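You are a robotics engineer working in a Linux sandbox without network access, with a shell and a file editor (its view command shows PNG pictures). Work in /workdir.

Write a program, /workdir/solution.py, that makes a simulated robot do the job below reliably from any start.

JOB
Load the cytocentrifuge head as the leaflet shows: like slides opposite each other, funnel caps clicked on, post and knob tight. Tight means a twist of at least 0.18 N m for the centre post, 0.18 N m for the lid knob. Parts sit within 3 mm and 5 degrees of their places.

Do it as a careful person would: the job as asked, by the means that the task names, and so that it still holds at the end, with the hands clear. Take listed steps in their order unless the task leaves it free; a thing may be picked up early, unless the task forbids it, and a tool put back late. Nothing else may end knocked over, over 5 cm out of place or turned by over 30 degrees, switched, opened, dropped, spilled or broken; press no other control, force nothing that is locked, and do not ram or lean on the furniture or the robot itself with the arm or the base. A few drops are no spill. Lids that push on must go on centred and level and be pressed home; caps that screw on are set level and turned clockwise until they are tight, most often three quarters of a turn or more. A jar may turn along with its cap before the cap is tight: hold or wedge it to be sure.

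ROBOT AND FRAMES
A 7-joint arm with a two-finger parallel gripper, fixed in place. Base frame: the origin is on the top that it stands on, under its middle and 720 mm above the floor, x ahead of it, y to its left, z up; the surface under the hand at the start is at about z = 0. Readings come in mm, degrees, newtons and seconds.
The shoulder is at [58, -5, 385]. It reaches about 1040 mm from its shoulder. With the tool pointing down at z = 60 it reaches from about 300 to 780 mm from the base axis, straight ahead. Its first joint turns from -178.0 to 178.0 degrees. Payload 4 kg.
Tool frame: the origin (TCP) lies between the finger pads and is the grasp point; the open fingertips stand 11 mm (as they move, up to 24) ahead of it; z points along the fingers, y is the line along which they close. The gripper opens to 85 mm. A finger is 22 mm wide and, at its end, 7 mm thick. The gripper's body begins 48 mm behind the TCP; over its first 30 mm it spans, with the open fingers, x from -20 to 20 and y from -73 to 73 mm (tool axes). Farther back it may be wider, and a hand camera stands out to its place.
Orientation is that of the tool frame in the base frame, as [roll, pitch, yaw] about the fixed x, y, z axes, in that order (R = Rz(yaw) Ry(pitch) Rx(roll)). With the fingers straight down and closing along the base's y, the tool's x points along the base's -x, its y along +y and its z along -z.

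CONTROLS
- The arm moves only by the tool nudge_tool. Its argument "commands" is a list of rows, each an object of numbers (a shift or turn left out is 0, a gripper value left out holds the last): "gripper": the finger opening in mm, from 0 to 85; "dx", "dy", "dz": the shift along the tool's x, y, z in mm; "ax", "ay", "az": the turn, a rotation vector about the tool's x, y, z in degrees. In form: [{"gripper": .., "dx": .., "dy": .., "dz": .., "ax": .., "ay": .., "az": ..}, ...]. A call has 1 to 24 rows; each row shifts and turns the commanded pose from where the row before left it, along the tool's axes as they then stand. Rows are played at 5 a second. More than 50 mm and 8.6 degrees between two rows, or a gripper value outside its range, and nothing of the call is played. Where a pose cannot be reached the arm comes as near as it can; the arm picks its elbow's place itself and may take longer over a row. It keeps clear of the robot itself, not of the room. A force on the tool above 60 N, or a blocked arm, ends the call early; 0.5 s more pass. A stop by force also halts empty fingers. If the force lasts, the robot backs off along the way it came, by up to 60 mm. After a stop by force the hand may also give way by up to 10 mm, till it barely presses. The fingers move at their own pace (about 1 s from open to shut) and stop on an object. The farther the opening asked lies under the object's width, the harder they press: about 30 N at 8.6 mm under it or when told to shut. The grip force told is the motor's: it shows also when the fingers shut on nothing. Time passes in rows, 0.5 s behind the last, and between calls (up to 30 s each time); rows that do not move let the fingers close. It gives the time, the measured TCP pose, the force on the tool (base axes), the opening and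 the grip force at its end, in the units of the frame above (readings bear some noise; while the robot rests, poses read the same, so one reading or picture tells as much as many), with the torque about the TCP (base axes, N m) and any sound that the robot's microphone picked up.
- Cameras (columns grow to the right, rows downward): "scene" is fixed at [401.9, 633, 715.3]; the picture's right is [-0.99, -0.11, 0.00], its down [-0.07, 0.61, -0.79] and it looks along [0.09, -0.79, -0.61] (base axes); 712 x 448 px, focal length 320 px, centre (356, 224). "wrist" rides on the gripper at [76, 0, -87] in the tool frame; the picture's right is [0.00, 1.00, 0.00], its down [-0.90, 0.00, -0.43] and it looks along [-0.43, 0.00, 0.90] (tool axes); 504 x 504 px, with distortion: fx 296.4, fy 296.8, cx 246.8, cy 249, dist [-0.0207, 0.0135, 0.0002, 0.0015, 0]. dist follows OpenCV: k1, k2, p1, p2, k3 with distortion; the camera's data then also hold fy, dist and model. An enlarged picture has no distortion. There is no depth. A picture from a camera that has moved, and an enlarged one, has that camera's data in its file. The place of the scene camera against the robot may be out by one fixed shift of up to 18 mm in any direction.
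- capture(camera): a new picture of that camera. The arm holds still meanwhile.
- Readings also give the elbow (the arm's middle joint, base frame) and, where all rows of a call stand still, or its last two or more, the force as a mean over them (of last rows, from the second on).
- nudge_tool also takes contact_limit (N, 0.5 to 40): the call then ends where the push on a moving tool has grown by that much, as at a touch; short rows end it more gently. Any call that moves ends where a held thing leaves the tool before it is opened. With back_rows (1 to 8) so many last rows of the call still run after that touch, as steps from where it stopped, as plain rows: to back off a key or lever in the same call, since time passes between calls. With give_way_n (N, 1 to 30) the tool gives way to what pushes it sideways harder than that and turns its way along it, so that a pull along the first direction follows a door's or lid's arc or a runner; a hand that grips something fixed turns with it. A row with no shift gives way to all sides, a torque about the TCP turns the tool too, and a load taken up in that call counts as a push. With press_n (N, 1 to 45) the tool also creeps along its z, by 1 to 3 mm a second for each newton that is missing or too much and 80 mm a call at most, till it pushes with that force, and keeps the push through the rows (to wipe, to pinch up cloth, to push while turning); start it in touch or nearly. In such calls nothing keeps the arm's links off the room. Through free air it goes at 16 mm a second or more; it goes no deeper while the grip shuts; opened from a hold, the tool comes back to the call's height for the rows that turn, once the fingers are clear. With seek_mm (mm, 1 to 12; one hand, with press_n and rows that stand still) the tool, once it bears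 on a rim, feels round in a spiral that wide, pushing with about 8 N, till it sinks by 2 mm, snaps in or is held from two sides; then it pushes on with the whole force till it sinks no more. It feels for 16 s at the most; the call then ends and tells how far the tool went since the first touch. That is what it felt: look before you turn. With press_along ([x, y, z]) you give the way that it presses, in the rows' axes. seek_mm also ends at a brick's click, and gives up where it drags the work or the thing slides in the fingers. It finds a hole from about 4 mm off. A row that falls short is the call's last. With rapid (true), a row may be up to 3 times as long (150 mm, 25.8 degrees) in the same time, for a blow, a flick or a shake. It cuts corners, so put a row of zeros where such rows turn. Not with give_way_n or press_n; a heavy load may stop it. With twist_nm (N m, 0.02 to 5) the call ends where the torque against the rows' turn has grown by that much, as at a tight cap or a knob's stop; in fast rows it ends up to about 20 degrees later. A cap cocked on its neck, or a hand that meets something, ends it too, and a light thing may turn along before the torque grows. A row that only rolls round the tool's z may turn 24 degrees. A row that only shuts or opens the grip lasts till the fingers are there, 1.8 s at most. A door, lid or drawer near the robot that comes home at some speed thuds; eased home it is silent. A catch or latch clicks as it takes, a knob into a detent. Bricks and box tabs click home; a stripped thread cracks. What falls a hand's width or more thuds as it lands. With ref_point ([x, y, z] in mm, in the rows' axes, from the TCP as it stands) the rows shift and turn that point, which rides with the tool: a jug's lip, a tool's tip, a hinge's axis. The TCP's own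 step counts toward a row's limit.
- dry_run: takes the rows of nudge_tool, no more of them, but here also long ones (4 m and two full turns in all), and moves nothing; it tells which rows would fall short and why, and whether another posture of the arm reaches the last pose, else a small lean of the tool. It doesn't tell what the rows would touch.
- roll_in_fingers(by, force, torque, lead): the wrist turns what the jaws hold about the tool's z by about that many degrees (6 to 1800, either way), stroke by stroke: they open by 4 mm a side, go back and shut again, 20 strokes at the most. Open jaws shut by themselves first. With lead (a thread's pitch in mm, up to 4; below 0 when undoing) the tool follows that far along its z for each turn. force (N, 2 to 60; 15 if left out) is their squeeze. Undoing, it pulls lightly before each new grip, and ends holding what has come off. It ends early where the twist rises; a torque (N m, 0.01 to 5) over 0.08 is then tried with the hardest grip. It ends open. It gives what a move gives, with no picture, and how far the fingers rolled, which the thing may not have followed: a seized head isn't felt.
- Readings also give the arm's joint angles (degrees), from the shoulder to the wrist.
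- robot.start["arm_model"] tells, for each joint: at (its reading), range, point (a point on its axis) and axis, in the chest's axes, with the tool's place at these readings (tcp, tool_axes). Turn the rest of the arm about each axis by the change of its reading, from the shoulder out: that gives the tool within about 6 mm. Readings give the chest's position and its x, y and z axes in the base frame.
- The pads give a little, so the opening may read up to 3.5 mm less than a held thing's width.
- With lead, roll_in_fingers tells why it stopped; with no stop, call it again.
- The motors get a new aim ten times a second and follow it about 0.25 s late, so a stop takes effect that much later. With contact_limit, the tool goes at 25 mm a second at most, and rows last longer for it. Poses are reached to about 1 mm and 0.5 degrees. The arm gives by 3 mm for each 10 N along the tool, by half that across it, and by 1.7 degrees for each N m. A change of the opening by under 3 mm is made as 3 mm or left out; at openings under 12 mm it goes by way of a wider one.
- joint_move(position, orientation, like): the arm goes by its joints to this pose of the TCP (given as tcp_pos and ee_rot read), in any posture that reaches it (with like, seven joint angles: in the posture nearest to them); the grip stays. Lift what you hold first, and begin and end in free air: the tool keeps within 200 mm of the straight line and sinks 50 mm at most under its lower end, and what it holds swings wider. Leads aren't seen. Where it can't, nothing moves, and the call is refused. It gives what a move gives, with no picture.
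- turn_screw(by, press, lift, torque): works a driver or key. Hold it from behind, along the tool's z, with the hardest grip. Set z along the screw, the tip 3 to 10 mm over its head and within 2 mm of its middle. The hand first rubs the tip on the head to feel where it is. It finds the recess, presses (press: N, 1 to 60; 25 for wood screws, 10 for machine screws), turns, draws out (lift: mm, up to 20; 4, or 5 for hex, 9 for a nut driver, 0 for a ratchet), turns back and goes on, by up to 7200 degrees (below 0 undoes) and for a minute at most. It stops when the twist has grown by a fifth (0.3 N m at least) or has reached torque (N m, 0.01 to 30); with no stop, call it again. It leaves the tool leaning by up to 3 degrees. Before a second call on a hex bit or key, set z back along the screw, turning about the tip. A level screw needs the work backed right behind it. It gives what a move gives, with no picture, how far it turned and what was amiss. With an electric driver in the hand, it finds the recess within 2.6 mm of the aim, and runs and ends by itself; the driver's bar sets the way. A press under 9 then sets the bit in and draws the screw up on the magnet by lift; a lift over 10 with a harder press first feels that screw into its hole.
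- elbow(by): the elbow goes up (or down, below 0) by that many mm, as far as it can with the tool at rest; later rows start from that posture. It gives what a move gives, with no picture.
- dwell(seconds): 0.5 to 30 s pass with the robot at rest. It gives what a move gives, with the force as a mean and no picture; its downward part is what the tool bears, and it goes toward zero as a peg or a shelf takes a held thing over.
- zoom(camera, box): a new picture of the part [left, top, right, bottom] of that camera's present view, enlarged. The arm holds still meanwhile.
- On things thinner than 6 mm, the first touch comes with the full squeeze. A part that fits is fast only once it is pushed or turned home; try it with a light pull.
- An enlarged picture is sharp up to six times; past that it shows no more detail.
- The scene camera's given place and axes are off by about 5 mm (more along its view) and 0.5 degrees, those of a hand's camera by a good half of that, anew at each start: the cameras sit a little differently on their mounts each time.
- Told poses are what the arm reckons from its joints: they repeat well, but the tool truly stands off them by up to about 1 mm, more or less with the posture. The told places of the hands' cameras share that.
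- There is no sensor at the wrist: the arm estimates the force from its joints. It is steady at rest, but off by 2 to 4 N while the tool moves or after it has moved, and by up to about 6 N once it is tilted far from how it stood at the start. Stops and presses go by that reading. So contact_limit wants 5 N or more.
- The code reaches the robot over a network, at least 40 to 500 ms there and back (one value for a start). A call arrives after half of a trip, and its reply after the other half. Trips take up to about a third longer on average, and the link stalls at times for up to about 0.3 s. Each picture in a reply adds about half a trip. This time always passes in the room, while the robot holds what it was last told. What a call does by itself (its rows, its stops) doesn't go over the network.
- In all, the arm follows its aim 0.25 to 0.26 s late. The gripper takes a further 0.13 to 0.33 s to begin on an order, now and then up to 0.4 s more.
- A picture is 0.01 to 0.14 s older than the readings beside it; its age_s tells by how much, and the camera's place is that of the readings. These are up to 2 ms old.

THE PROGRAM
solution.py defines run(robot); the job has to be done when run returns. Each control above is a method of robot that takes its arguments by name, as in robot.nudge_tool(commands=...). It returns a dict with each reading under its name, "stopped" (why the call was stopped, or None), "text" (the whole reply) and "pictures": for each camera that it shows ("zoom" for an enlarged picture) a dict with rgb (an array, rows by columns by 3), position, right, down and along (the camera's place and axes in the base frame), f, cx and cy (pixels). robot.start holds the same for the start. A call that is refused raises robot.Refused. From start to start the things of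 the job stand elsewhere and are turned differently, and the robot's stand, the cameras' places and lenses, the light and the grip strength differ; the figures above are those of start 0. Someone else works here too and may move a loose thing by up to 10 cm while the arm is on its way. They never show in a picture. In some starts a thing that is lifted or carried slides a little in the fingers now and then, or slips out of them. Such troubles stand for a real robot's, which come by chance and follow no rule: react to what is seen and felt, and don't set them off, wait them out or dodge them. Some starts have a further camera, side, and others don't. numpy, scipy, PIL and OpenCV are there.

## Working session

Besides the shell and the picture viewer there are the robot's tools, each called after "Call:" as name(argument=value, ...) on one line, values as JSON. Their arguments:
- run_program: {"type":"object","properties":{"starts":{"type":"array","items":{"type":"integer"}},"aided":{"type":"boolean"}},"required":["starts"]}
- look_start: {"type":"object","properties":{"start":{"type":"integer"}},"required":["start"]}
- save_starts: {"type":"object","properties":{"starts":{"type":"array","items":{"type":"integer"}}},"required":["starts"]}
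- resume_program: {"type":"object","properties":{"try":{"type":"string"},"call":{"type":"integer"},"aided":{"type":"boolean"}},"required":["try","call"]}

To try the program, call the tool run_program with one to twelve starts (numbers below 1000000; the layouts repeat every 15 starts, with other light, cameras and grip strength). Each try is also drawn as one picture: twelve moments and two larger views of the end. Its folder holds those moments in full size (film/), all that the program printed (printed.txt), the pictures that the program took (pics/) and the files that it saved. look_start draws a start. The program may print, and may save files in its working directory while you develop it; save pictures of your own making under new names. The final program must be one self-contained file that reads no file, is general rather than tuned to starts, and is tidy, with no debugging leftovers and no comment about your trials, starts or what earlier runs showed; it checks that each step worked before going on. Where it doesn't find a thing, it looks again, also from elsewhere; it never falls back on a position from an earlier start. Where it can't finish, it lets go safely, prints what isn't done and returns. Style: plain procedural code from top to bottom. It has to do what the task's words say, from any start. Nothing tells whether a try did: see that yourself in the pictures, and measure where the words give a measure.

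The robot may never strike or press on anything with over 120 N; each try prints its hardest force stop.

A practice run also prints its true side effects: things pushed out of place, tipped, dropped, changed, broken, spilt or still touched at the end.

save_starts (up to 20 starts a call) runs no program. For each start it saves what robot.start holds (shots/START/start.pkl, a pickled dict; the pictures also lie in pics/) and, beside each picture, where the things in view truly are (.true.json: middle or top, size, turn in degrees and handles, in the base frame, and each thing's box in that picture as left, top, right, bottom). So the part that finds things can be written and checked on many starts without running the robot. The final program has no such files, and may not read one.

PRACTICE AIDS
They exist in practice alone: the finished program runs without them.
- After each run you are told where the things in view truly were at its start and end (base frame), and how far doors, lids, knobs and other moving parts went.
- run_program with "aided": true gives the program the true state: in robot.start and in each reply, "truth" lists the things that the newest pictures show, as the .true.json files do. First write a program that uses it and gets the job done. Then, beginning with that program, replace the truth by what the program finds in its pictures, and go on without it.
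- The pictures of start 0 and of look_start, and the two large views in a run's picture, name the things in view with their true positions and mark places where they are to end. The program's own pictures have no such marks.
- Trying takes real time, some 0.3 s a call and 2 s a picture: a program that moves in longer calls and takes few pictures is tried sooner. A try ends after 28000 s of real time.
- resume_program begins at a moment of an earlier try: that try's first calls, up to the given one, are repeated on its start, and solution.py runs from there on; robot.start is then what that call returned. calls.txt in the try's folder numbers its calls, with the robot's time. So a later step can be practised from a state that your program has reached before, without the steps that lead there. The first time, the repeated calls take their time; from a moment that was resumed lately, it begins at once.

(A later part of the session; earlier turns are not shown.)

```bash
cd /workdir && cat src/d_motion.py src/e_finding.py src/f_planning.py
```

```text
# ---------------------------------------------------------------- moving the arm
# arm.tool is the measured pose of the tool and arm.aim the pose last commanded. While the fingers
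# hold a part, arm.part is that thing and arm.hold its pose in the tool frame.

SHOULDER = np.array([60.0, 0.0, 385.0])
WRIST_TO_TCP = 310.0
REACH = (256.0, 724.0)
MOST_SWING = 68.0
CLEAR_HEIGHT = 165.0
ROW_KEYS = ("dx", "dy", "dz", "ax", "ay", "az")
FINGERS_DOWN = np.diag([1.0, -1.0, -1.0])

arm = SimpleNamespace()


def hand(yaw, lean=0.0):
    """The tool pointing down with its camera towards yaw, the fingertips leaning towards that side."""
    return turn([0, 0, yaw]) @ FINGERS_DOWN @ turn([0, lean, 0])


def yaw_and_lean(tool):
    """Splits the tool's orientation into a yaw and a lean (a rotation vector in the tool's axes)."""
    axis = np.cross(-UP, tool[:3, 2])
    size = np.linalg.norm(axis)
    level = turn(-axis / max(size, 1e-9) * math.degrees(math.atan2(size, -tool[2, 2]))) @ tool[:3, :3]
    return yaw_of(level), rotvec(level.T @ tool[:3, :3])


def azimuth(frame):
    return bearing(frame[:3, 3] - SHOULDER)


def stretch(tool):
    return np.linalg.norm(tool[:3, 3] - WRIST_TO_TCP * tool[:3, 2] - SHOULDER)


def in_reach(tool):
    return REACH[0] <= stretch(tool) <= REACH[1]


def leaned_into_reach(tool, pivot=None):
    """Leans the tool about a point (its TCP if none is given) until the wrist is within the arm's reach."""
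    pivot = pose(tool[:3, 3] if pivot is None else pivot)
    axis = np.cross(heading(azimuth(pivot)), UP)
    for _ in range(100):
        if in_reach(tool):
            break
        tool = pivot @ pose(rot=turn(axis * (0.5 if stretch(tool) > REACH[1] else -0.5))) @ inverse(pivot) @ tool
    return tool


def note(reply):
    arm.tool = pose(reply["tcp_pos"], Rotation.from_euler("xyz", reply["ee_rot"], degrees=True).as_matrix())
    arm.swing, arm.roll = reply["joint angles"][2], reply["joint angles"][6]
    arm.force = np.array(reply["ft_force"])
    arm.opening = reply["opening"]
    arm.heard += str(reply.get("heard", ""))
    if arm.part is not None:
        arm.part.frame = arm.tool @ arm.hold
    return reply


def play(rows, **options):
    """Plays rows in as many calls as they need; tells why they stopped, if they did."""
    for first in range(0, len(rows), 24):
        stopped = note(arm.robot.nudge_tool(commands=rows[first:first + 24], **options))["stopped"]
        if stopped:
            arm.aim, arm.aim_known = arm.tool, False
        if arm.part is not None and arm.opening < arm.part.kind.width - 5.5:
            name, arm.part = arm.part.kind.name, None
            raise Trouble(f"the {name} has slipped out of the fingers")
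        if stopped:
            return stopped
    return None


def rows_through(poses, step):
    rows, last = [], arm.aim
    for goal in poses:
        shift, spin = goal[:3, 3] - last[:3, 3], rotvec(inverse(last) @ goal)
        count = max(1, math.ceil(max(np.linalg.norm(shift) / step, np.linalg.norm(spin) / 8.3)))
        for i in range(count):
            local = (last[:3, :3] @ turn(spin * i / count)).T @ shift
            rows.append(dict(zip(ROW_KEYS, (np.concatenate([local, spin]) / count).tolist())))
        last = goal
    return rows


def move(*poses, step=45, opening=None, **options):
    """Goes through poses in free air and comes to rest; tells why it stopped, if it did."""
    rows = rows_through(poses, step) + [{"dz": 0.0}] * 2
    if opening is not None:
        rows[0]["gripper"] = float(opening)
    stopped = play(rows, **options)
    if stopped:
        return stopped
    error = inverse(poses[-1]) @ arm.tool
    if np.linalg.norm(error[:3, 3]) > 5 or np.linalg.norm(rotvec(error)) > 3:
        arm.aim, arm.aim_known = arm.tool, False
        return "fell short"
    trust = 0.4 if arm.aim_known else 1.0
    arm.aim, arm.aim_known = poses[-1] @ pose(error[:3, 3] * trust, turn(rotvec(error) * trust)), True
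    return None


def set_fingers(opening):
    play([{"gripper": float(opening)}, {"dz": 0.0}, {"dz": 0.0}])


def row_length():
    return 45 if arm.part is None else 30


def route(goal, other_way):
    """Poses that lead up, across and down to a goal. The hand turns the way that its last joint allows."""
    (yaw0, lean0), (yaw1, lean1) = yaw_and_lean(arm.aim), yaw_and_lean(goal)
    roll0 = arm.roll + wrap(yaw0 - azimuth(arm.aim) - arm.roll)
    roll1 = wrap(yaw1 - azimuth(goal))
    if other_way:
        roll1 -= math.copysign(360, roll1)
    yaw0, yaw1 = azimuth(arm.aim) + roll0, azimuth(goal) + roll1
    below = 25 if arm.part is None else np.linalg.norm(arm.hold[:3, 3]) + 5
    start, end = arm.aim[:3, 3].copy(), goal[:3, 3].copy()
    start[2] = end[2] = max(start[2], end[2], CLEAR_HEIGHT + below)
    way, spin, tip = end - start, yaw1 - yaw0, lean1 - lean0
    count = math.ceil(max(np.linalg.norm(way) / row_length(), (abs(spin) + np.linalg.norm(tip)) / 8, 1))
    return [leaned_into_reach(pose(start + way * u, hand(yaw0 + spin * u) @ turn(lean0 + tip * u)))
            for u in np.linspace(0, 1, count + 1)] + [goal]


def head_for(goal, opening=None):
    """Goes to a goal over the things and keeps the elbow up; tells why it did not get there, if so."""
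    stopped = None
    for _ in range(4):
        if abs(arm.swing) > MOST_SWING or "blocked" in str(stopped):
            note(arm.robot.elbow(by=200))
        stopped = move(*route(goal, stopped and abs(arm.roll) > 172), step=row_length(), opening=opening)
        if not stopped or "force" in stopped:
            break
    return stopped


def travel(goal, opening=None):
    stopped = head_for(goal, opening)
    if stopped:
        raise Trouble(f"the arm did not get to {goal[:3, 3].round()}: {stopped}")


# ---------------------------------------------------------------- the hand camera

def camera_pose(picture):
    axes = np.column_stack([picture["right"], picture["down"], picture["along"]])
    return pose(picture["position"], Rotation.from_matrix(axes).as_matrix())


def begin(robot):
    arm.robot, arm.part, arm.hold, arm.heard = robot, None, None, ""
    note(robot.start)
    arm.aim, arm.aim_known = arm.tool, True
    picture = robot.start["pictures"]["wrist"]
    arm.mount = inverse(arm.tool) @ camera_pose(picture)
    arm.mount_error = np.eye(4)
    arm.lens = SimpleNamespace(focal=picture["f"], centre=np.array([picture["cx"], picture["cy"]]),
                               size=np.array(picture["rgb"].shape[1::-1]))


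def enlarge(left, top, side):
    """A view of a square part of the hand camera's picture."""
    picture = arm.robot.zoom(camera="wrist", box=[left, top, left + side, top + side])["pictures"]["zoom"]
    told = camera_pose(picture)
    return SimpleNamespace(image=np.array(picture["rgb"], np.uint8), told=told, camera=told @ arm.mount_error,
                           focal=picture["f"], centre=np.array([picture["cx"], picture["cy"]]) - 0.5,
                           solids=moved_solids(hand_shape(arm.opening).solids, arm.tool), fields={})


def look(model, frame, margin):
    """A view that just holds a shape at a pose, with a margin round it. It is at least 100 mm wide."""
    points = points_of(model)
    whole = SimpleNamespace(camera=arm.tool @ arm.mount @ arm.mount_error, **vars(arm.lens))
    pixels = project(whole, apply(frame, points)).clip(0, whole.size)
    scale = whole.focal / np.linalg.norm(whole.camera[:3, 3] - apply(frame, np.mean(points, 0)))
    wanted = max(np.ptp(pixels, axis=0).max() + 2 * margin * scale, 100 * scale)
    side = int(np.clip(wanted, whole.size.min() / 5, whole.size.min() - 8))
    left, top = ((pixels.min(0) + pixels.max(0) - side) / 2).clip(0, whole.size - side)
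    return enlarge(int(left), int(top), side)


def camera_over(point, yaw, distance, slant=0.0):
    """The tool pose that puts the camera at a distance over a point, slanting towards the side of yaw."""
    eye = point + distance * (UP * math.cos(math.radians(slant)) + heading(yaw) * math.sin(math.radians(slant)))
    return leaned_into_reach(pose(eye - hand(yaw) @ arm.mount[:3, 3], hand(yaw)), point)


SURVEYS = (((660, 22, (-32, 0, 32)), (430, 8, (48, 0, -48)), (330, -20, (-45, 5, 55))),
           ((400, -10, (70, 25, -22, -70)), (580, 12, (-50, -17, 17, 50)), (720, 28, (18, -18))))


def survey(round_):
    """Views of the whole work space from above; each round takes them from other places."""
    views = []
    side = int(0.62 * arm.lens.size.min())
    for radius, lean, bearings in SURVEYS[round_]:
        for towards in bearings:
            place = SHOULDER * (1, 1, 0) + radius * heading(towards) + 335 * UP
            head_for(leaned_into_reach(pose(place, hand(towards, lean))))
            views += [enlarge(left, 0, side) for left in (0, int(arm.lens.size[0]) - side)]
    return views


# ---------------------------------------------------------------- finding the things

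TRAY_TOP = 4.0
MAP_STEP = 1.25
FARTHEST = 985.0
AROUND_HEAD = 530.0


def kind(name, model, count, period, level, hues=(), width=0, tip=0, entry=0, slack=2.0, holder=None, bulk=None):
    """What is known of one kind of part.

    period: the turn after which it looks the same again (0 if round); level: the height of its most
    telling edges; width and tip: how wide the fingers meet it and how high over its foot they end;
    entry: how high over its seat it first engages; slack: how high it may stand when it is let go;
    holder: what hides its foot on the tray; bulk: the room it takes, where the model does not tell."""
    points = points_of(model)
    return SimpleNamespace(name=name, model=model, count=count, period=period, level=level, hues=hues, width=width,
                           opening=width + 18, tip=tip, entry=entry, slack=slack, holder=holder, bulk=bulk or model,
                           resting=joined(model, edgeless(holder)) if holder else model,
                           points=points, height=points[:, 2].max(), radius=np.linalg.norm(points[:, :2], axis=1).max())


KINDS = {k.name: k for k in (
    kind("bowl", BOWL, 1, 90, 40.5, bulk=BOWL_WALL),
    kind("plate", PLATE, 1, 90, 18, (215,), 47.4, 9, 21),
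    kind("post", POST, 1, 0, 69, (44,), 25.5, 43, 16, 7),
    kind("clip", CLIP, 4, 360, 55, (), 34, 34, 12, holder=box((-20, 20), (-11, 11), (0, 7))),
    kind("slide", SLIDE, 4, 180, 76, (-12, 47), 26, 61, 52, 3, holder=box((-16, 16), (-5, 5), (0, 25))),
    kind("funnel", FUNNEL, 4, 360, 66, (), 22, 52.5, 46, 3, holder=box((-16, 16), (-5, 5), (0, 14))),
    kind("cap", CAP, 4, 0, 11.6, (134,), 28, 1.5, 9, 4),
    kind("lid", LID, 1, 0, 95, (), 38, 80, 32, 2.5, bulk=joined(LID, drum(0, 96, 77, 96))),
    kind("knob", KNOB, 1, 0, 21.7, (3,), 34, 8, 14, 8))}

world = SimpleNamespace()


def white_of(views):
    pixels = np.concatenate([view.image[::8, ::8].reshape(-1, 3) for view in views]) + 1.0
    return np.median(pixels / pixels.mean(1, keepdims=True), 0)


def hue_mask(image, hue):
    hsv = cv2.cvtColor(image / (255 * world.white).astype(np.float32), cv2.COLOR_RGB2HSV)
    return (np.abs(wrap(hsv[..., 0] - hue)) < 16) & (hsv[..., 1] > 0.25) & (hsv[..., 2] > 0.08)


def templates(of_kind):
    """The middle of the edges on the kind's level, and for each trial yaw a filter that answers to them."""
    above = SimpleNamespace(camera=pose((0, 0, 5000), FINGERS_DOWN), focal=5000, centre=np.full(2, 200.0),
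                            image=np.zeros((400, 400)), solids=[])
    pieces = outline(of_kind.model, np.eye(4), above, 2, 2)
    pieces = pieces[(np.abs(pieces[..., 2] - of_kind.level) < 4).all(1)] @ np.array([1, 1j, 0])
    middle = pieces.mean()
    half = int(np.abs(pieces - middle).max() / MAP_STEP) + 2
    filters = {}
    for yaw in range(0, 1 if of_kind.name in ("bowl", "funnel") else min(of_kind.period, 180) or 1, 15):
        turned = (pieces - middle) * np.exp(1j * math.radians(yaw)) / MAP_STEP
        at, along = turned.mean(1) + half * (1 + 1j), turned[:, 1] - turned[:, 0]
        kernel = np.zeros((2 * half + 1, 2 * half + 1), complex)
        cells = at.imag.round().astype(int), at.real.round().astype(int)
        np.add.at(kernel, cells, -(along / abs(along)) ** 2 / len(at))
        filters[yaw] = np.dstack([kernel.real, kernel.imag]).astype(np.float32)
    return np.array([middle.real, middle.imag, of_kind.level]), filters


def sightings(of_kind, filters, view, level):
    """Places where a view, laid flat on the kind's level, shows its edges and colour: (score, place, yaw)."""
    height, width = view.image.shape[:2]
    corners = unproject(view, [(0, 0), (width, 0), (0, height), (width, height)], level)
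    low = np.max([corners.min(0)[:2], view.camera[:2, 3] - 450, (-100, -750)], 0)
    high = np.min([corners.max(0)[:2], view.camera[:2, 3] + 450, (1100, 750)], 0)
    if (high - low).min() < 30:
        return []
    grid = np.dstack(np.meshgrid(np.arange(low[0], high[0], MAP_STEP), np.arange(low[1], high[1], MAP_STEP), level))
    pixels = project(view, grid).astype(np.float32)
    flat = SimpleNamespace(image=cv2.remap(view.image, pixels, None, cv2.INTER_LINEAR, borderMode=cv2.BORDER_REFLECT),
                           fields={})
    shown = inside(view, pixels, 2)
    field = edge_field(flat, 1).astype(np.float32) * shown[..., None]
    if of_kind.hues:
        coloured = sum(hue_mask(flat.image, hue) for hue in of_kind.hues) * shown
        shown = cv2.blur(coloured.astype(np.float32), (17, 17) if of_kind.name != "slide" else (5, 5)) > 0.2
    if not shown.any():
        return []
    half = len(filters[0]) // 2
    field = np.pad(field, ((half, half), (half, half), (0, 0)))
    answers = np.array([cv2.matchTemplate(field, kernel, cv2.TM_CCORR) for kernel in filters.values()])
    score = answers.max(0) * shown
    peaks = np.argwhere((score == cv2.dilate(score, np.ones((15, 15)))) & (score > 0.12))
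    return [(score[r, c], grid[r, c], list(filters)[answers[:, r, c].argmax()]) for r, c in peaks]


def best_views(views, point, count):
    """The views that look most steeply down on a point, each from another place."""
    chosen = []
    for view in sorted(views, key=lambda view: np.linalg.norm(view.camera[:2, 3] - point[:2])):
        if (len(chosen) < count and all(apart(view.camera, other.camera) > 10 for other in chosen)
                and inside(view, project(view, point), 14)):
            chosen.append(view)
    return chosen


def overlaps(frame, things):
    return any(apart(frame, thing.frame) < max(24, thing.kind.radius) for thing in things)


def could_stand(frame, taken):
    """Whether a place is within reach, free, and, once other things are known, beside the head."""
    return (apart(frame, pose(SHOULDER)) < FARTHEST and not overlaps(frame, taken)
            and (not taken or apart(frame, world.bowl.frame) < AROUND_HEAD))


def colour_shares(of_kind, rots, places, views):
    """For each of the kind's hues and each trial pose: the share of spots just under its level that show it."""
    spots = np.array([(x * of_kind.width, 0, of_kind.level - z) for x in (-0.4, -0.2, 0, 0.2, 0.4) for z in (2, 6, 10)])
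    points = np.einsum("nij,pj->npi", rots, spots) + places[:, None]
    colours = np.hstack([cv2.remap(view.image, project(view, points).astype(np.float32), None, cv2.INTER_LINEAR)
                         for view in views])
    return np.array([hue_mask(colours, hue).mean(1) for hue in of_kind.hues])


def rough_fit(of_kind, guess, views):
    """The pose within a few mm of a guess that the views bear out best, and its score."""
    steps = np.array([(x, y, 0, 0, 0, a) for x in range(-8, 9, 2) for y in range(-8, 9, 2) for a in (-6, 0, 6)])
    rots, places = varied(guess, steps, np.zeros(3))
    outlines = [outline(of_kind.resting, guess, view, 12, 2) for view in views]
    score = sum(agreement(view, pieces, rots, places, 1) for view, pieces in zip(views, outlines))
    score = score / (10 + sum(map(len, outlines)))
    if of_kind.hues:
        score = score + colour_shares(of_kind, rots, places, views).max(0) / 2
    return score.max(), pose(places[score.argmax()], rots[score.argmax()])


def candidates(of_kind, views, taken, foot):
    """Rough poses where a thing of a kind may stand, the likeliest first, each with the views that show it."""
    middle, filters = templates(of_kind)
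    seen = [s for view in views for s in sightings(of_kind, filters, view, foot + of_kind.level)]
    tried, guesses = [], []
    for _, place, yaw in sorted(seen, key=lambda s: -s[0]):
        yaws = {"bowl": (-30, 0, 30), "funnel": range(0, 360, 20), "clip": (yaw, yaw + 180)}.get(of_kind.name, (yaw,))
        if len(guesses) * len(yaws) > 400:
            break
        if not could_stand(pose(place), taken) or any(
                np.linalg.norm(place - other) < 7 and abs(wrap(yaw - turned, 180)) < 8 for other, turned in tried):
            continue
        tried.append((place, yaw))
        near = best_views(views, place, 3)
        if near:
            trials = [rough_fit(of_kind, upright(place, trial) @ pose(-middle), near) for trial in yaws]
            guesses.append((*max(trials, key=lambda trial: trial[0]), near))
    return [(guess, middle, near) for _, guess, near in sorted(guesses, key=lambda g: -g[0])]


def detect(of_kind, views, count, taken=(), foot=TRAY_TOP):
    """What the views show of standing things of a kind, the likeliest first, away from the things taken.

    A find is sure if two views bear it out well. The search ends at so many sure ones."""
    found, tries = [], 0
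    for guess, middle, near in candidates(of_kind, views, taken, foot):
        if tries >= 3 * count + 6 or sum(thing.sure for thing in found) >= count:
            break
        if overlaps(guess, [thing for thing in found if thing.share > 0.7]):
            continue
        tries += 1
        frame, share = fit(of_kind.resting, guess, near, (3, 3, 0, 0, 0, 15 * bool(of_kind.period)), middle)
        hue = None
        if of_kind.hues:
            colours = colour_shares(of_kind, frame[None, :3, :3], frame[None, :3, 3], near)[:, 0]
            share, hue = (share + colours.max()) / 2, of_kind.hues[colours.argmax()]
        share *= 1 if len(near) > 1 else 0.85
        if share > 0.42:
            found.append(SimpleNamespace(kind=of_kind, frame=frame, home=frame, share=share, sure=share > 0.86,
                                         hue=hue, placed=False))
    found.sort(key=lambda thing: -thing.share)
    return [thing for i, thing in enumerate(found) if not overlaps(thing.frame, found[:i])]


# ---------------------------------------------------------------- choosing a grasp

HOVER = 40.0
# The jaws must meet a part squarely, or it twists and binds in its holder. The funnel's cup has eight
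# flats; it may also be held by the two edges that lie in line with its back.
TWISTS = {"clip": (90, -90), "slide": (90, -90), "funnel": (90, *np.arange(-157.5, 180, 45))}


def grasp_pose(thing, twist, lean, rise):
    """The tool on a thing: turned from its x axis by twist, leaning, with the fingertips at the kind's height."""
    k = thing.kind
    rot = hand(yaw_of(thing.frame) + twist, lean)
    corner = apply(thing.frame, (0, CUP_Y if k.name == "funnel" else 0, k.tip + rise))
    aside = np.clip(11 * lean / 30 - math.copysign(3, twist), -11, 11) if k.name == "funnel" else 0
    lift = (11 - abs(aside)) * abs(math.sin(math.radians(lean)))
    return pose(corner + lift * UP + rot @ (aside, 0, -fingertip(k.width)), rot)


def backed_off(tool, distance):
    return tool @ pose((0, 0, -distance))


def look_pose(thing, grasp):
    return leaned_into_reach(backed_off(grasp, max(55, thing.kind.height - thing.kind.tip + 30)))


def distance_to(points, solids):
    return min((points @ planes[:, :3].T + planes[:, 3]).max(1).min() for planes in solids)


def obstacles_near(frame, but):
    """Edge points and solids of all that the hand could meet near a pose."""
    shapes = [(t.kind.bulk, t.frame) for t in world.things
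              if t is not but and apart(t.frame, frame) < 240] + [(PEDESTAL, np.eye(4))]
    return SimpleNamespace(points=np.concatenate([apply(at, points_of(model)) for model, at in shapes]),
                           solids=[planes for model, at in shapes for planes in moved_solids(model.solids, at)])


def hand_at(opening):
    model = joined(hand_shape(opening), CAMERA_HOUSING)
    return SimpleNamespace(points=points_of(model), solids=model.solids)


def clearance(tool, the_hand, obstacles):
    return min(distance_to(apply(tool, the_hand.points), obstacles.solids),
               distance_to(apply(inverse(tool), obstacles.points), the_hand.solids))


def roll_of(tool):
    return abs(wrap(yaw_and_lean(tool)[0] - azimuth(tool)))


def drawback(of_kind, twist, lean, tool):
    """Counts against a grasp: a lean, a wrist near its stop, and a funnel held by edges or with its foot unseen."""
    cost = abs(lean) + roll_of(tool) / 60 + 20 * (roll_of(tool) > 165)
    if of_kind.name == "funnel":
        cost += abs(wrap(twist - 90, 180)) / 4 + 14 * (twist == 90) + 40 * (twist < 0 or lean > 8)
    return cost


def grasps(thing):
    """The grasps (twist, lean, rise) that reach a thing without touching anything, the best first."""
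    k = thing.kind
    others = obstacles_near(thing.frame, thing)
    itself = SimpleNamespace(points=apply(thing.frame, k.points), solids=moved_solids(k.model.solids, thing.frame))
    wide, narrow = hand_at(k.opening), hand_at(k.width + 5)
    options = []
    for twist in TWISTS.get(k.name, range(-180, 180, 15)):
        for lean in range(-54, 55, 2):
            tool = grasp_pose(thing, twist, lean, 0)
            if in_reach(tool) and in_reach(shifted(tool, 35 * UP)):
                options.append((drawback(k, twist, lean, tool), twist, lean))
    for _, twist, lean in sorted(options):
        for rise in (0, 3):
            tool = grasp_pose(thing, twist, lean, rise)
            if (clearance(tool, narrow, itself) > 1.2 and clearance(tool, wide, others) > 2.5
                    and clearance(look_pose(thing, tool), wide, others) > 8):
                yield twist, lean, rise
                break


def release_opening(of_kind):
    return of_kind.width + 9


def best_place(thing, hold, places, obstacles):
    """Of some places (host, seat in its frame), the one that the hand can best bring a thing to with this hold."""
    the_hand = hand_at(release_opening(thing.kind))
    rated = []
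    for rank, (host, seat) in enumerate(places):
        tool = host.frame @ seat @ inverse(hold)
        if in_reach(tool) and in_reach(shifted(tool, (thing.kind.entry + HOVER) * UP)):
            room = clearance(tool, the_hand, obstacles)
            if room > 2:
                rated.append((roll_of(tool) / 90 + 4 * (roll_of(tool) > 165) - min(room, 10), rank))
    return places[min(rated)[1]] if rated else None


def plan(thing, places):
    """A grasp and one of the places that go together, or None."""
    obstacles = obstacles_near(places[0][0].frame, thing)
    for grasp in grasps(thing):
        place = best_place(thing, inverse(grasp_pose(thing, *grasp)) @ thing.frame, places, obstacles)
        if place:
            return grasp, place
    return None
```

```bash
cd /workdir && cat src/g_handling.py src/h_fallen.py
```

```text
# ---------------------------------------------------------------- keeping track of the things

SEEN = 0.56


def things_of(name, placed):
    """The placed or the loose things of a kind, the nearest to the robot first."""
    return sorted((t for t in world.things if t.kind.name == name and t.placed == placed),
                  key=lambda t: apart(t.frame, pose(SHOULDER)))


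def head_anchor():
    """The thing that best shows where the head stands."""
    return (things_of("plate", True) or [world.bowl])[0]


def relocate(thing, frame):
    """Gives a thing its new pose. What is built into the head goes along with it."""
    if thing is head_anchor():
        change = frame @ inverse(thing.frame)
        for other in world.things:
            if other.placed and other is not thing:
                other.frame = change @ other.frame
    thing.frame = frame


def measure(thing, views, span, model=None, pivot=None):
    """Fits a thing near its last pose, with its neighbours in the way: the pose and the share of edges seen."""
    solids = [planes for other in world.things if other is not thing and apart(other.frame, thing.frame) < 180
              for planes in moved_solids(other.kind.model.solids, other.frame)]
    views = [SimpleNamespace(**{**vars(view), "solids": view.solids + solids}) for view in views]
    span = np.array(span, float) * (1, 1, 1, 1, 1, bool(thing.kind.period))
    pivot = (0, 0, thing.kind.height / 2) if pivot is None else pivot
    return fit(model or thing.kind.model, thing.frame, views, span, pivot)


def grip_point(of_kind):
    return np.array([0, CUP_Y * (of_kind.name == "funnel"), of_kind.tip + 5])


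def measure_loose(thing):
    """Measures a loose thing in a new view, also as if it were turned otherwise; tells the share seen."""
    k, before = thing.kind, thing.frame
    view, pivot = look(k.model, before, 12), grip_point(k) * (1, 1, 0)
    fits = []
    for yaw in {"clip": (0, 180), "funnel": (0, -20, 20)}.get(k.name, (0,)):
        thing.frame = changed(before, (0, 0, 0, 0, 0, yaw), pivot)
        fits.append(measure(thing, [view], (8, 8, 0, 2 * (k.name == "slide"), 0, 14), k.resting, pivot))
    frame, share = max(fits, key=lambda result: result[1])
    thing.frame = frame if share > SEEN else before
    return share


def confirmed(thing):
    """Checks a doubtful find from high above before the hand goes down to it.

    It takes one very clear view, or two fair ones that agree: a picture on the leaflet gives neither."""
    last_share = 0
    for side in (0, 70):
        head_for(camera_over(apply(thing.frame, 30 * UP), azimuth(thing.frame) + side, 400, 11))
        before, share = thing.frame, measure_loose(thing)
        thing.frame = upright(thing.frame[:3, 3], yaw_of(thing.frame))
        agreed = min(share, last_share) > SEEN and apart(before, thing.frame) < 3
        if share > 0.87 or agreed and (share + last_share) / 2 > 0.66:
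            return True
        last_share = share
    return False


def views_around(frame):
    """Wide views of a place from three sides, one after the other."""
    for side in (0, 90, -90):
        head_for(camera_over(frame[:3, 3] * (1, 1, 0), azimuth(frame) + side, 430, 8))
        yield [look(shape(rings=[(0, 0, 30, 170)]), upright(frame[:3, 3] * (1, 1, 0)), 0)]


def find_head():
    """Looks for the head when it is not where it was: first around that place, then everywhere."""
    anchor, views = head_anchor(), []
    for more in itertools.chain(views_around(anchor.frame), (survey(n) for n in (0, 1))):
        views += more
        found = detect(anchor.kind, views, 1, foot=anchor.frame[2, 3])
        if found and found[0].share > (0.7 if len(views) < 3 else 0.55):
            turned = wrap(yaw_of(found[0].frame) - yaw_of(anchor.frame), anchor.kind.period)
            return relocate(anchor, upright(found[0].frame[:3, 3], yaw_of(anchor.frame) + turned))
    raise Trouble("the bowl is not to be found")


def head_stands_still():
    """Checks from above that the head stands about where it stood, and looks for it if not."""
    anchor = head_anchor()
    frame, share = measure(anchor, [look(anchor.kind.model, anchor.frame, 5)], (4, 4, 1, 0, 0, 3))
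    if share < SEEN:
        find_head()
    elif apart(frame, anchor.frame) > 2.2:
        relocate(anchor, upright((*frame[:2, 3], anchor.frame[2, 3]), yaw_of(frame)))
    return share >= SEEN


def calibrate():
    """Measures the bowl's hub from four sides, which also shows how the camera truly sits on the hand."""
    bowl, sights = world.bowl, []
    for side, distance, slant in ((0, 300, 15), (-130, 170, 25), (-45, 170, 5), (45, 170, 30), (130, 170, 15)):
        head_for(camera_over(apply(bowl.frame, 30 * UP), azimuth(bowl.frame) + side, distance, slant))
        model = HUB if sights else BOWL
        view = look(model, bowl.frame, 14)
        if not sights:
            bowl.frame = measure(bowl, [view], (10, 10, 18, 0, 0, 0), RIM)[0]
        frame, share = measure(bowl, [view], (9, 9, 4, 0, 0, 10) if sights else (2, 2, 2, 0, 0, 45), model)
        bowl.frame = upright(frame[:3, 3] * (1, 1, 0), yaw_of(frame))
        if share < SEEN:
            return False
        sights.append(matches(model, frame, view, 3))
        arm.mount_error, bowl.frame = mount_error_from(sights, bowl.frame)
    return max(np.median(np.abs(misses(m, bowl.frame, m.view))) for m in sights) < 3


def take_stock(views, round_):
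    """Finds all the loose things anew in the views of one survey, and takes the other survey if any is missing."""
    world.things = [thing for thing in world.things if thing.placed]
    for last in (False, True):
        for name in ("plate", "post", "knob", "cap", "lid", "funnel", "slide", "clip"):
            missing = KINDS[name].count - sum(thing.kind.name == name for thing in world.things)
            for thing in detect(KINDS[name], views, missing, world.things)[:missing + 3] if missing else ():
                if missing and (thing.sure or confirmed(thing)) and not overlaps(thing.frame, world.things):
                    world.things.append(thing)
                    missing -= 1
        if last or len(world.things) == sum(k.count for k in KINDS.values()):
            return
        views = views + survey(1 - round_)


def find_things():
    views = survey(0)
    world.white = white_of(views)
    world.things = detect(KINDS["bowl"], views, 1, foot=0)[:1]
    if not world.things or world.things[0].share < 0.65:
        world.things = detect(KINDS["bowl"], views + survey(1), 1, foot=0)[:1]
    if not world.things:
        raise Trouble("the bowl is not to be found")
    world.bowl = world.things[0]
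    world.bowl.placed = True
    for _ in range(4):
        if calibrate():
            for view in views:
                view.camera = view.told @ arm.mount_error
            return take_stock(views, 0)
        find_head()
    raise Trouble("the bowl's hub could not be measured")


# ---------------------------------------------------------------- taking and placing a part

def let_go():
    """Opens the fingers and draws them back clear of the thing that they held."""
    thing, arm.part = arm.part, None
    set_fingers(release_opening(thing.kind))
    move(look_pose(thing, arm.tool))


def inspect(thing, grasp):
    """Measures a thing from just behind a grasp; tells whether it is turned about as the grasp supposes."""
    k, before = thing.kind, thing.frame
    travel(look_pose(thing, grasp_pose(thing, *grasp)), opening=k.opening)
    if thing.placed:
        frame, share = measure(thing, [look(k.model, before, 12)], (4, 4, 5, 0, 0, 5))
        thing.frame = frame if share > SEEN else before
    else:
        share = measure_loose(thing)
    if share <= SEEN:
        raise Trouble(f"the {k.name} is not where it was")
    return abs(wrap(yaw_of(thing.frame) - yaw_of(before))) < 12


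def grip(thing, grasp):
    """Closes the fingers on a thing that has just been inspected."""
    k = thing.kind
    tool = grasp_pose(thing, *grasp)
    if move(look_pose(thing, tool), tool, contact_limit=12):
        move(look_pose(thing, tool))
        raise Trouble(f"the fingers met something on their way to the {k.name}")
    set_fingers(0)
    arm.part, arm.hold = thing, inverse(arm.tool) @ thing.frame
    if abs(arm.opening - k.width + 1) > 4:
        let_go()
        raise Trouble(f"the fingers did not close on the {k.name}")


def take(thing, grasp):
    """Grips a thing and lifts it. If it does not come freely, it is put down again."""
    grip(thing, grasp)
    way = UP if thing.placed or thing.kind.holder else -arm.aim[:3, 2]
    thing.home, thing.placed = thing.home if thing.placed else thing.frame, False
    if move(shifted(arm.aim, 14 * way), step=7):
        move(shifted(arm.aim, -14 * way), step=2, contact_limit=9)
        let_go()
        raise Trouble(f"the {thing.kind.name} sticks where it stands")
    move(shifted(arm.aim, 21 * way), step=12)


def at_gripped_depth(frame, gripped, pivot, view):
    """Shifts a pose of the held part along the line of sight, which one view measures poorly.

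    A part slides downward in the fingers, not across them: that way it stays where it was gripped."""
    sight = apply(frame, pivot) - view.camera[:3, 3]
    sight /= np.linalg.norm(sight)
    across = np.cross(arm.tool[:3, 1], UP)
    off, slope = (apply(frame, pivot) - apply(gripped, pivot)) @ across, sight @ across
    return shifted(frame, -np.clip(off * slope / (slope ** 2 + 0.07), -3.5, 3.5) * sight)


def measure_hold(view):
    """Measures how the held part sits in the fingers. It counts as tipped only if that fits clearly better.

    For the funnel, whose foot lies far from the grip, even a slight tip is measured."""
    thing, gripped, pivot = arm.part, arm.part.frame, grip_point(arm.part.kind)
    frame, share = measure(thing, [view], (4, 4, 9, 0, 0, 5), pivot=pivot)
    if share < 0.8:
        tipped, tipped_share = measure(thing, [view], (4, 4, 9, 10, 10, 8), pivot=pivot)
        if tipped_share > share + 0.12:
            frame, share = tipped, tipped_share
    if thing.kind.name == "funnel":
        thing.frame = frame
        frame, share = measure(thing, [view], (2, 2, 3, 3, 3, 3), pivot=pivot)
    if share < SEEN:
        raise Trouble(f"the {thing.kind.name} does not sit in the fingers as it should")
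    thing.frame = at_gripped_depth(frame, gripped, pivot, view)
    arm.hold = inverse(arm.tool) @ thing.frame


def tool_for(seat, rise):
    """The tool pose that holds the part so high over a seat."""
    return shifted(seat, rise * UP) @ inverse(arm.hold)


def hover_over(seat, entry):
    """Holds the part over a seat, measures its hold, and gives a view of both."""
    travel(tool_for(seat, entry + HOVER))
    mouth = shape(rings=[(0, 0, z, 22) for z in (entry - 25, entry)])
    view = look(joined(moved(arm.part.kind.model, pose((entry + HOVER) * UP)), mouth), seat, 5)
    measure_hold(view)
    return view


def lower(seat, entry, attempt):
    """Lowers the held part to a touch, slowly where it enters and where it lands; tells how high it stands.

    A funnel, which turns easily in the fingers, pauses twice just after the entry and gives up there
    if it bears a few newtons."""
    wary = arm.part.kind.name == "funnel"
    goal = tool_for(seat, entry + 4)
    for _ in range(3):
        if move(goal) or apart(arm.tool, goal) < 0.55:
            break
    rises = [entry + 4.0]
    while rises[-1] > -7:
        rises.append(rises[-1] - (5 if 7 < rises[-1] < entry - 6 else 1.4))
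    most = arm.force[2] + 2.8 + attempt
    for steps in np.split(np.diff(rises), (5, 7) if wary else 1):
        if move(*[shifted(arm.aim, drop * UP) for drop in np.cumsum(steps)], contact_limit=9) or arm.force[2] > most:
            break
    return arm.part.frame[2, 3] - seat[2, 3]


def set_down(frame):
    """Stands the held part on a free spot or in an empty holder."""
    thing = arm.part
    entry = points_of(thing.kind.holder)[:, 2].max() if thing.kind.holder else 0
    for attempt in range(5):
        view = hover_over(frame, entry)
        if thing.kind.name == "funnel":
            place = SimpleNamespace(kind=thing.kind, frame=frame)
            holder, share = measure(place, [view], (2.5, 2.5, 0, 0, 0, 2), FUNNEL_HOLDER, (0, 0, 0))
            frame = holder if share > 0.7 else frame
        if lower(frame, entry, attempt) < 3:
            let_go()
            thing.frame = frame
            return
        move(tool_for(frame, entry + HOVER), step=12)
    raise Trouble(f"the {thing.kind.name} cannot be set down")


def put_back():
    """Frees the hand: what it holds goes back to where it stood, by sight or else by touch."""
    try:
        if arm.part is not None:
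            set_down(arm.part.home)
    except Trouble as trouble:
        print(trouble)
        if arm.part is not None:
            home = arm.part.home
            travel(leaned_into_reach(tool_for(home, 70), apply(home, 70 * UP)))
            move(leaned_into_reach(tool_for(home, -8), apply(home, -8 * UP)), step=3, contact_limit=9)
            let_go()


def insert(host, seat):
    """Brings the held part into a seat, which is given in the frame of its host."""
    k = arm.part.kind
    for attempt in range(5):
        above = tool_for(host.frame @ seat, CLEAR_HEIGHT - (host.frame @ seat)[2, 3])
        travel(leaned_into_reach(above @ pose((-125, 0, 0)) if host is world.bowl else above))
        if not head_stands_still():
            continue
        before, view = host.frame, hover_over(host.frame @ seat, k.entry)
        if host is not world.bowl:
            frame, share = measure(host, [view], (2.5, 2.5, 0, 0, 0, 2))
            if share < SEEN:
                continue
            relocate(host, frame)
        if -3.5 < lower(host.frame @ seat, k.entry, attempt) < k.slack:
            return
        move(tool_for(host.frame @ seat, k.entry + HOVER), step=12)
        relocate(host, before)
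    raise Trouble(f"the {k.name} does not go into its seat")


def stands_in(thing, seat, slack):
    """Looks, from other sides too if need be, whether a thing that has been let go stands in its seat."""
    model = LID_GRIP if thing.kind.name == "lid" else thing.kind.model
    in_bowl = inverse(world.bowl.frame) @ seat
    for side in (None, 90, -90):
        thing.frame = upright(thing.frame[:3, 3], yaw_of(thing.frame))
        if side:
            head_for(camera_over(apply(thing.frame, thing.kind.height * UP), azimuth(thing.frame) + side, 200, 15))
            if not head_stands_still():
                continue
        seat = world.bowl.frame @ in_bowl
        frame, share = measure(thing, [look(model, thing.frame, 8)], (5, 5, 3, 0, 0, 5), model)
        if share > SEEN:
            thing.frame = frame
            turned = abs(wrap(yaw_of(frame) - yaw_of(seat))) if thing.kind.period else 0
            if apart(frame, seat) < 2.8 and frame[2, 3] - seat[2, 3] < slack + 1 and turned < 5:
                thing.frame = seat
                return True
    return False


# ---------------------------------------------------------------- finding a part that has fallen

def middle_of(of_kind):
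    return (of_kind.points.min(0) + of_kind.points.max(0)) / 2


def attitude(yaw, tilt, spin):
    return turn([0, 0, yaw]) @ turn([tilt, 0, 0]) @ turn([0, 0, spin])


def attitudes(of_kind, tilts):
    for tilt in tilts:
        lies = tilt % 180 > 0
        for spin in range(0, 360, 45) if of_kind.period and lies else (0,):
            for yaw in range(0, 360, 15) if of_kind.period or lies else (0,):
                yield attitude(yaw, tilt, spin)


def strange_edges(of_kind, view, place):
    """A view of a place with only those sharp edges that no known thing explains, near the kind's colour."""
    scale = view.focal / np.linalg.norm(view.camera[:3, 3] - place)
    smooth = cv2.GaussianBlur(view.image, (0, 0), 1.0)
    sharp = cv2.Canny(smooth, 0.12 * np.median(smooth), 0.24 * np.median(smooth), L2gradient=True)
    for thing in world.things:
        pieces = project(view, apply(thing.frame, outline(thing.kind.model, thing.frame, view)))
        cv2.polylines(sharp, pieces.round().astype(np.int32), False, 0, round(2 + 2 * scale))
    if of_kind.hues:
        coloured = sum(hue_mask(smooth, hue) for hue in of_kind.hues).astype(np.float32)
        sharp *= cv2.blur(coloured, (9, 9)) > 0.15
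    blur = 2 * scale
    field = 2.5 * blur * cv2.GaussianBlur(edge_field(view, 0) * np.float32(sharp[..., None] > 0), (0, 0), blur)
    strength = np.linalg.norm(field, axis=-1)
    near = cv2.blur(strength.clip(0, 1), (int(of_kind.radius * 3 * scale),) * 2)
    return SimpleNamespace(**{**vars(view), "fields": {0: field / np.maximum(1, strength)[..., None]}},
                           scale=scale, near=near)


def lying_guesses(of_kind, views, spots, tilts):
    """For each attitude, the pose with its middle on one of the spots that the views bear out best; the best first."""
    views = [strange_edges(of_kind, view, spots.mean(0)) for view in views]
    for view in views:
        columns, rows = project(view, spots).round().astype(int).clip(0, len(view.near) - 1).T
        spots = spots[view.near[rows, columns] > 0.06]
    guesses = []
    for rot in attitudes(of_kind, tilts) if len(spots) else ():
        places, rots = spots - rot @ middle_of(of_kind), np.broadcast_to(rot, (len(spots), 3, 3))
        outlines = [outline(of_kind.model, pose(places.mean(0), rot), view, 9 * view.scale, 2) for view in views]
        score = sum(agreement(view, pieces, rots, places, 0) for view, pieces in zip(views, outlines))
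        guesses.append((score.max() / (25 + sum(map(len, outlines))), pose(places[score.argmax()], rot)))
    return sorted(guesses, key=lambda guess: -guess[0])


def spots_around(place, radius, heights):
    steps = np.arange(-radius, radius + 1, 3.5)
    return np.array([(x, y, z) for x in steps for y in steps for z in heights if math.hypot(x, y) <= radius]) + place


def resting_spots(of_kind, place, radius):
    """Where the middle of a fallen part may be: on the bench or on top of a known thing."""
    spots = spots_around(place * (1, 1, 0), radius, range(10, 150, 10))
    top = np.full(len(spots), TRAY_TOP)
    for thing in world.things:
        beside = np.linalg.norm(spots[:, :2] - thing.frame[:2, 3], axis=1) < thing.kind.radius + 15
        top = np.maximum(top, beside * (thing.frame[2, 3] + thing.kind.height))
    return spots[spots[:, 2] < top + max(of_kind.height / 2, of_kind.radius)]
```

```bash
cd /workdir && cat src/i_job.py src/j_run.py; cat dev.py; cat exp6.py; cat build.sh
```

```text
# ---------------------------------------------------------------- the steps of the job

TIGHT_TORQUE = 0.33
THREAD_LEAD = 1.25
MOST_PUSH = 46.0
EASY_LEAN = 26


def all_round(host, place):
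    return [(host, upright(place, yaw)) for yaw in range(0, 360, 15)]


def bring_nearer(thing):
    """Moves a part that cannot be fitted from where it stands to a place where another of its kind stood."""
    homes = [other.home for other in things_of(thing.kind.name, True)]
    for home in sorted(homes, key=lambda home: apart(home, pose(SHOULDER))):
        choice = plan(thing, [(SimpleNamespace(frame=home), np.eye(4))])
        if choice and apart(home, thing.frame) > 30:
            if inspect(thing, choice[0]):
                take(thing, choice[0])
                set_down(home)
            return
    raise Trouble(f"there is no way to take the {thing.kind.name}")


def next_part(name, hue, places):
    """The farthest loose part of a kind that can go straight to one of the places, and the plan for it.

    The hand leans steeply for that only if there is no other way."""
    loose = [thing for thing in things_of(name, False) if hue in (None, thing.hue)]
    if not loose:
        raise Trouble(f"a {name} is not to be found")
    for thing in loose[::-1]:
        if name == "slide" and thing.frame[:3, 1] @ places[0][0].home[:3, 1] < 0:
            thing.frame = thing.frame @ upright((0, 0, 0), 180)
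        if name == "plate":
            quarters = round((yaw_of(thing.frame) - yaw_of(world.bowl.frame)) / 90)
            thing.frame = thing.frame @ upright((0, 0, 0), -90 * quarters)
        choice = plan(thing, places)
        if choice and (abs(choice[0][1]) <= EASY_LEAN or thing is loose[0] and not things_of(name, True)):
            return thing, choice
    return loose[0], None


def install(name, places, hue=None):
    """Puts a part of a kind into one of some places (host, seat in its frame); tells which part and place."""
    misplaced = None
    for attempt in range(9):
        try:
            thing, choice = (misplaced, plan(misplaced, places)) if misplaced else next_part(name, hue, places)
            if choice is None:
                bring_nearer(thing)
                continue
            grasp, place = choice
            if not inspect(thing, grasp):
                continue
            take(thing, grasp)
            insert(*place)
            let_go()
            thing.placed = True
            if stands_in(thing, place[0].frame @ place[1], thing.kind.slack):
                return thing, place
            print(f"the {name} does not stand in its seat")
            misplaced = thing
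        except Trouble as trouble:
            print(trouble)
            put_back()
            if misplaced:
                misplaced.placed, misplaced = False, None
            take_stock(survey(attempt % 2), attempt % 2)
    raise Trouble(f"a {name} could not be put in")


def tighten(thing):
    """Screws down a post or knob that stands on its stud."""
    seat = inverse(head_anchor().frame) @ thing.frame
    for _ in range(4):
        try:
            grasp = next((g for g in grasps(thing) if g[1] == 0), None)
            if grasp is None:
                raise Trouble(f"the hand cannot stand upright over the {thing.kind.name}")
            inspect(thing, grasp)
            grip(thing, grasp)
        except Trouble as trouble:
            print(trouble)
            find_head()
            continue
        for _ in range(4):
            reply = note(arm.robot.roll_in_fingers(by=1800, force=30, torque=TIGHT_TORQUE, lead=THREAD_LEAD))
            stopped = reply["stopped"]
            if stopped:
                break
        arm.aim, arm.aim_known = arm.tool, False
        let_go()
        if stands_in(thing, head_anchor().frame @ seat, 1.5) and "torque asked" in str(stopped):
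            return
    raise Trouble(f"the {thing.kind.name} did not get tight")


def click_on(cap):
    """Presses a cap with the shut fingertips until it snaps. The hand keeps the funnel from leaning away."""
    tool = pose(apply(cap.frame, (0, 0, cap.kind.height + 1.5 + fingertip(0))), hand(yaw_and_lean(arm.tool)[0]))
    for _ in range(3):
        if "snap" in arm.heard:
            break
        move(shifted(tool, 45 * UP), shifted(tool, 6 * UP), opening=0)
        move(shifted(tool, -6 * UP), step=1.5, contact_limit=6)
        start = arm.tool
        for _ in range(14):
            if "snap" in arm.heard or arm.force[2] > MOST_PUSH:
                break
            goal = shifted(arm.aim, (start - arm.tool)[:3, 3] * (0.9, 0.9, 0) - 3 * UP)
            rows, arm.aim = rows_through([goal], 45) + [{"dz": 0.0}], goal
            if play(rows):
                break
        move(start, shifted(start, 45 * UP), step=15)
    if "snap" not in arm.heard or not stands_in(cap, cap.frame, 1.5):
        raise Trouble("a cap did not click on")


def fill(name, places):
    """Puts a part of a kind into each of the places."""
    while places:
        filled = install(name, places)[1]
        places = [place for place in places if place is not filled]


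def fit_plate():
    install("plate", [(world.bowl, pose((0, 0, 12)))])


def fit_post():
    tighten(install("post", all_round(head_anchor(), (0, 0, 24.5)))[0])


def fit_clips():
    fill("clip", [(head_anchor(), seat) for seat in POCKETS])


def fit_slides():
    plate = inverse(head_anchor().frame)
    clips = sorted(things_of("clip", True), key=lambda clip: bearing(apply(plate, clip.frame[:3, 3]) + (0, 9, 0)))
    for first, hue in enumerate(KINDS["slide"].hues):
        for clip in clips[first::2]:
            install("slide", [(clip, pose((0, 4.2, 6)))], hue)


def fit_funnels():
    fill("funnel", [(clip, pose((0, -2.0, 6))) for clip in things_of("clip", True)])


def fit_caps():
    for funnel in things_of("funnel", True):
        arm.heard = ""
        click_on(install("cap", all_round(funnel, (0, CUP_Y, 57.5)))[0])


def fit_lid():
    install("lid", all_round(things_of("post", True)[0], (0, 0, -4.3)))


def fit_knob():
    tighten(install("knob", all_round(things_of("post", True)[0], (0, 0, 91)))[0])


STEPS = (("plate", fit_plate), ("post", fit_post), ("clips", fit_clips), ("slides", fit_slides),
         ("funnels", fit_funnels), ("caps", fit_caps), ("lid", fit_lid), ("knob", fit_knob))


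def run(robot):
    begin(robot)
    left = [name for name, _ in STEPS]
    try:
        find_things()
        for name, step in STEPS:
            step()
            left.remove(name)
    except (Trouble, robot.Refused) as trouble:
        print(trouble)
    try:
        put_back()
        move(leaned_into_reach(shifted(arm.aim, max(0, 300 - arm.aim[2, 3]) * UP)))
    except (Trouble, robot.Refused) as trouble:
        print(trouble)
    print("not done: " + ", ".join(left) if left else "the head is loaded")


# ================= development harness =================
import pickle,sys,time,traceback,os
cv2.setNumThreads(1)
np.set_printoptions(precision=1,suppress=True,linewidth=200)
DEV=SimpleNamespace(calls=0,shots=[],views=[],log=open('log.txt','w'),truth=None,t0=time.time())
def tilt_of(frame): return math.degrees(math.acos(min(1.0, abs(frame[2, 2]))))
def L(*a): print(DEV.calls,*a,file=DEV.log,flush=True)
class Spy:
    def __init__(s,r): s.r=r; s.start=r.start; s.Refused=r.Refused
    def __getattr__(s,n):
        def f(**k):
            rep=getattr(s.r,n)(**k); DEV.calls+=1
            if rep.get('truth'): DEV.truth=rep['truth']
            if n!='zoom':
                o={a:b for a,b in k.items() if a!='commands'}
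                txt=rep['text']; extra=[l for l in txt.split('\n') if any(w in l.lower() for w in ('sound','click','thud','crack','roll','heard'))]
                L(n,len(k.get('commands',())),o or '','t%.0f/%.0f'%(rep.get('clock',0),time.time()-DEV.t0),np.array(rep['tcp_pos']),'F',np.array(rep['ft_force']),'Tz %.2f'%rep['ft_torque'][2],'op',rep['opening'],rep['grasp_force'],'J',np.array(rep['joint angles']).round().astype(int),(rep['stopped'] or '')[:110],*extra)
            return rep
        return f
def _overlay(view,model,frame,label):
    x=view.image/max(1,np.percentile(view.image,99.5)); im=np.ascontiguousarray((x.clip(0,1)**0.7*255).astype(np.uint8))
    pc=outline(model,frame,view)
    if len(pc):
        n,off,w=find_edges(view,apply(frame,pc),3)
        for q,o,ww in zip(project(view,apply(frame,pc)),off,w):
            for s in q[1::3]: cv2.rectangle(im,tuple(s.round().astype(int)),tuple(s.round().astype(int)+1),(0,255,0) if ww>0 and abs(o)<1.6 else (255,0,0),-1)
    cv2.putText(im,label,(3,18),0,0.6,(255,255,0),2); return im
_fit,_measure=fit,measure
def measure(thing,views,span,model=None,pivot=None):
    global fit
    def spyfit(model,guess,vs,span,pivot,*a,**k):
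        f,s=_fit(model,guess,vs,span,pivot,*a,**k); d=inverse(guess)@f
        who=sys._getframe(4).f_code.co_name; n=len(DEV.shots); DEV.shots.append(n)
        L('  FIT',n,who,thing.kind.name,'%.2f'%s,'d',d[:3,3],rotvec(d),'at',f[:3,3],'y%.1f tilt%.1f'%(yaw_of(f),tilt_of(f)))
        cv2.imwrite('f%03d.jpg'%n,_overlay(vs[0],model,f,'%d %s %s %.2f'%(n,who,thing.kind.name,s))[:,:,::-1])
        pickle.dump(dict(views=[dict(vars(v),image=v.image.astype(np.uint8),fields={}) for v in vs],name=thing.kind.name,guess=guess,frame=f,span=span,pivot=pivot,tool=arm.tool,who=who),open('f%03d.pkl'%n,'wb'))
        return f,s
    fit=lambda *a,**k: spyfit(*a,**k)
    try: return _measure(thing,views,span,model,pivot)
    finally: fit=_fit
_survey=survey
def survey(n):
    v=_survey(n); DEV.views+=v if len(DEV.views)<38 else []; L('SURVEY',n); return v
def save_views():
    pickle.dump([dict(vars(v),image=v.image.astype(np.uint8),fields={}) for v in DEV.views],open('survey.pkl','wb'))
def snap(tag):
    ks={id(t):t.kind for t in world.things}
    for t in world.things: t.kind=t.kind.name
    pickle.dump((vars(world),{k:v for k,v in vars(arm).items() if k!='robot'},DEV.calls),open('state_%s.pkl'%tag,'wb'))
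    for t in world.things: t.kind=ks[id(t)]
    L('SNAP',tag,'real %.0fs'%(time.time()-DEV.t0))
def restore(robot,path):
    w,a,DEV.calls=pickle.load(open(path,'rb')); vars(world).update(w); vars(arm).update(a); arm.robot=robot
    for t in world.things: t.kind=KINDS[t.kind]; t.home=getattr(t,'home',t.frame)

_lower=lower
def lower(seat,entry,*a):
    h=_lower(seat,entry,*a); e=inverse(seat)@arm.part.frame; L('  LOWERED',arm.part.kind.name,e[:3,3],rotvec(e)); return h
_take=take
def take(thing,grasp):
    L('TAKE',thing.kind.name,grasp); return _take(thing,grasp)
_print=print
def print(*a,**k):
    _print(*a,**k)
    if 'file' not in k: L('PRINT',*a)
_stock=take_stock
def take_stock(views,r):
    _stock(views,r); save_views()
    for v in DEV.views: v.fields.clear()
    L('THINGS',*['%s%s y%.0f %.2f;'%(t.kind.name,t.frame[:2,3].round(),yaw_of(t.frame),t.share) for t in world.things if not t.placed])
_find=find_things
def find_things():
    _find(); L('mount',arm.mount_error[:3,3],rotvec(arm.mount_error)); snap('found')
def _wrap(n,f):
    def g(): f(); snap(n)
    return g
STEPS=tuple((n,_wrap(n,f)) for n,f in STEPS)
_run=run
def dev_run(robot,resume=None,until=None):
    global STEPS,begin,find_things
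    robot=Spy(robot); names=[n for n,_ in STEPS]
    if until: STEPS=STEPS[:names.index(until)+1]
    if resume:
        tag=resume.split('_')[-1][:-4]; tag=tag+'s' if tag+'s' in names else tag
        STEPS=STEPS[names.index(tag)+1:] if tag in names else STEPS
        def begin(robot): restore(robot,resume); arm.heard=''
        def find_things(): pass
    try: _run(robot); _print('real %.0f s'%(time.time()-DEV.t0))
    except Exception: traceback.print_exc(file=sys.stdout); traceback.print_exc(file=DEV.log)
def run(robot): dev_run(robot)

# ======== experiment: drop parts in mid-carry and take pictures of them
def dump(path,views,**more):
    pickle.dump(dict(views=[dict(vars(v),image=v.image.astype(np.uint8),fields={}) for v in views],**more),open(path,'wb'))
def drop_on_way(goal,rng):
    rows=rows_through(route(goal,False),row_length())
    i=int(rng.integers(3,len(rows)-2)); rows[i]['gripper']=float(arm.opening+16)
    thing,arm.part=arm.part,None
    rows=rows[:i+5]
    play(rows); arm.aim,arm.aim_known=arm.tool,False
    thing.frame=arm.tool@arm.hold
    set_fingers(85)
    return thing
def run(robot):
  robot=Spy(robot)
  try:
    begin(robot); find_things(); fit_plate()
    rng=np.random.default_rng(int(abs(robot.start['tcp_pos'][0])*10))
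    with_post=rng.random()<2 and robot.start['tcp_pos'][1]<0
    if with_post: fit_post()
    n=0; earlier=[]
    for name in ('post','clip','funnel','cap','knob','clip','funnel','cap','clip','funnel','cap','clip','funnel','cap'):
        loose=things_of(name,False)
        if not loose: continue
        t=loose[0]
        try:
            g=next(grasps(t),None)
            if g is None: continue
            inspect(t,g); take(t,g)
            drop_on_way(leaned_into_reach(tool_for(upright(world.bowl.frame[:3,3]+rng.uniform(-40,40,3)*(1,1,0),yaw_of(t.frame)),CLEAR_HEIGHT)),rng)
        except Trouble as e:
            print(e); world.things=[o for o in world.things if o is not t]; continue
        world.things=[o for o in world.things if o is not t]
        views=[v[0] for v in views_around(t.frame)]
        tr=DEV.truth; tr=tr['things'] if isinstance(tr,dict) else tr
        mine=[x for x in tr if name in x['name'].split()[-1] and all(np.hypot(*(np.array(x['centre'][:2])-q))>16 for q in [o.frame[:2,3] for o in world.things if o.kind.name==name]+[q for m,q in earlier if m==name])]
        mine=sorted(mine,key=lambda x:np.hypot(*(np.array(x['centre'][:2])-t.frame[:2,3])))[:1]
        if mine:
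            c=np.array(mine[0]['centre']); earlier.append((name,c[:2]))
            for side in (0,-100,100):
                head_for(camera_over(c,azimuth(pose(c))+side,260,22)); views.append(look(shape(rings=[(0,0,0,45)]),pose(c),0))
        dump('drop%02d.pkl'%n,views,name=name,last=t.frame,things=[(o.kind.name,o.frame,o.home,o.placed) for o in world.things],truth=tr,mine=mine,white=world.white,home=t.home)
        print(n,name,t.frame[:3,3].round(),[(x['centre'],x['tilt']) for x in mine])
        n+=1
  except Exception: traceback.print_exc(file=sys.stdout)
#!/bin/bash
# build.sh [dev files...] : concatenates the sources into solution.py
cd /workdir; cat src/[a-j]_*.py "$@" > solution.py; python3 -m py_compile solution.py && wc -l solution.py
```

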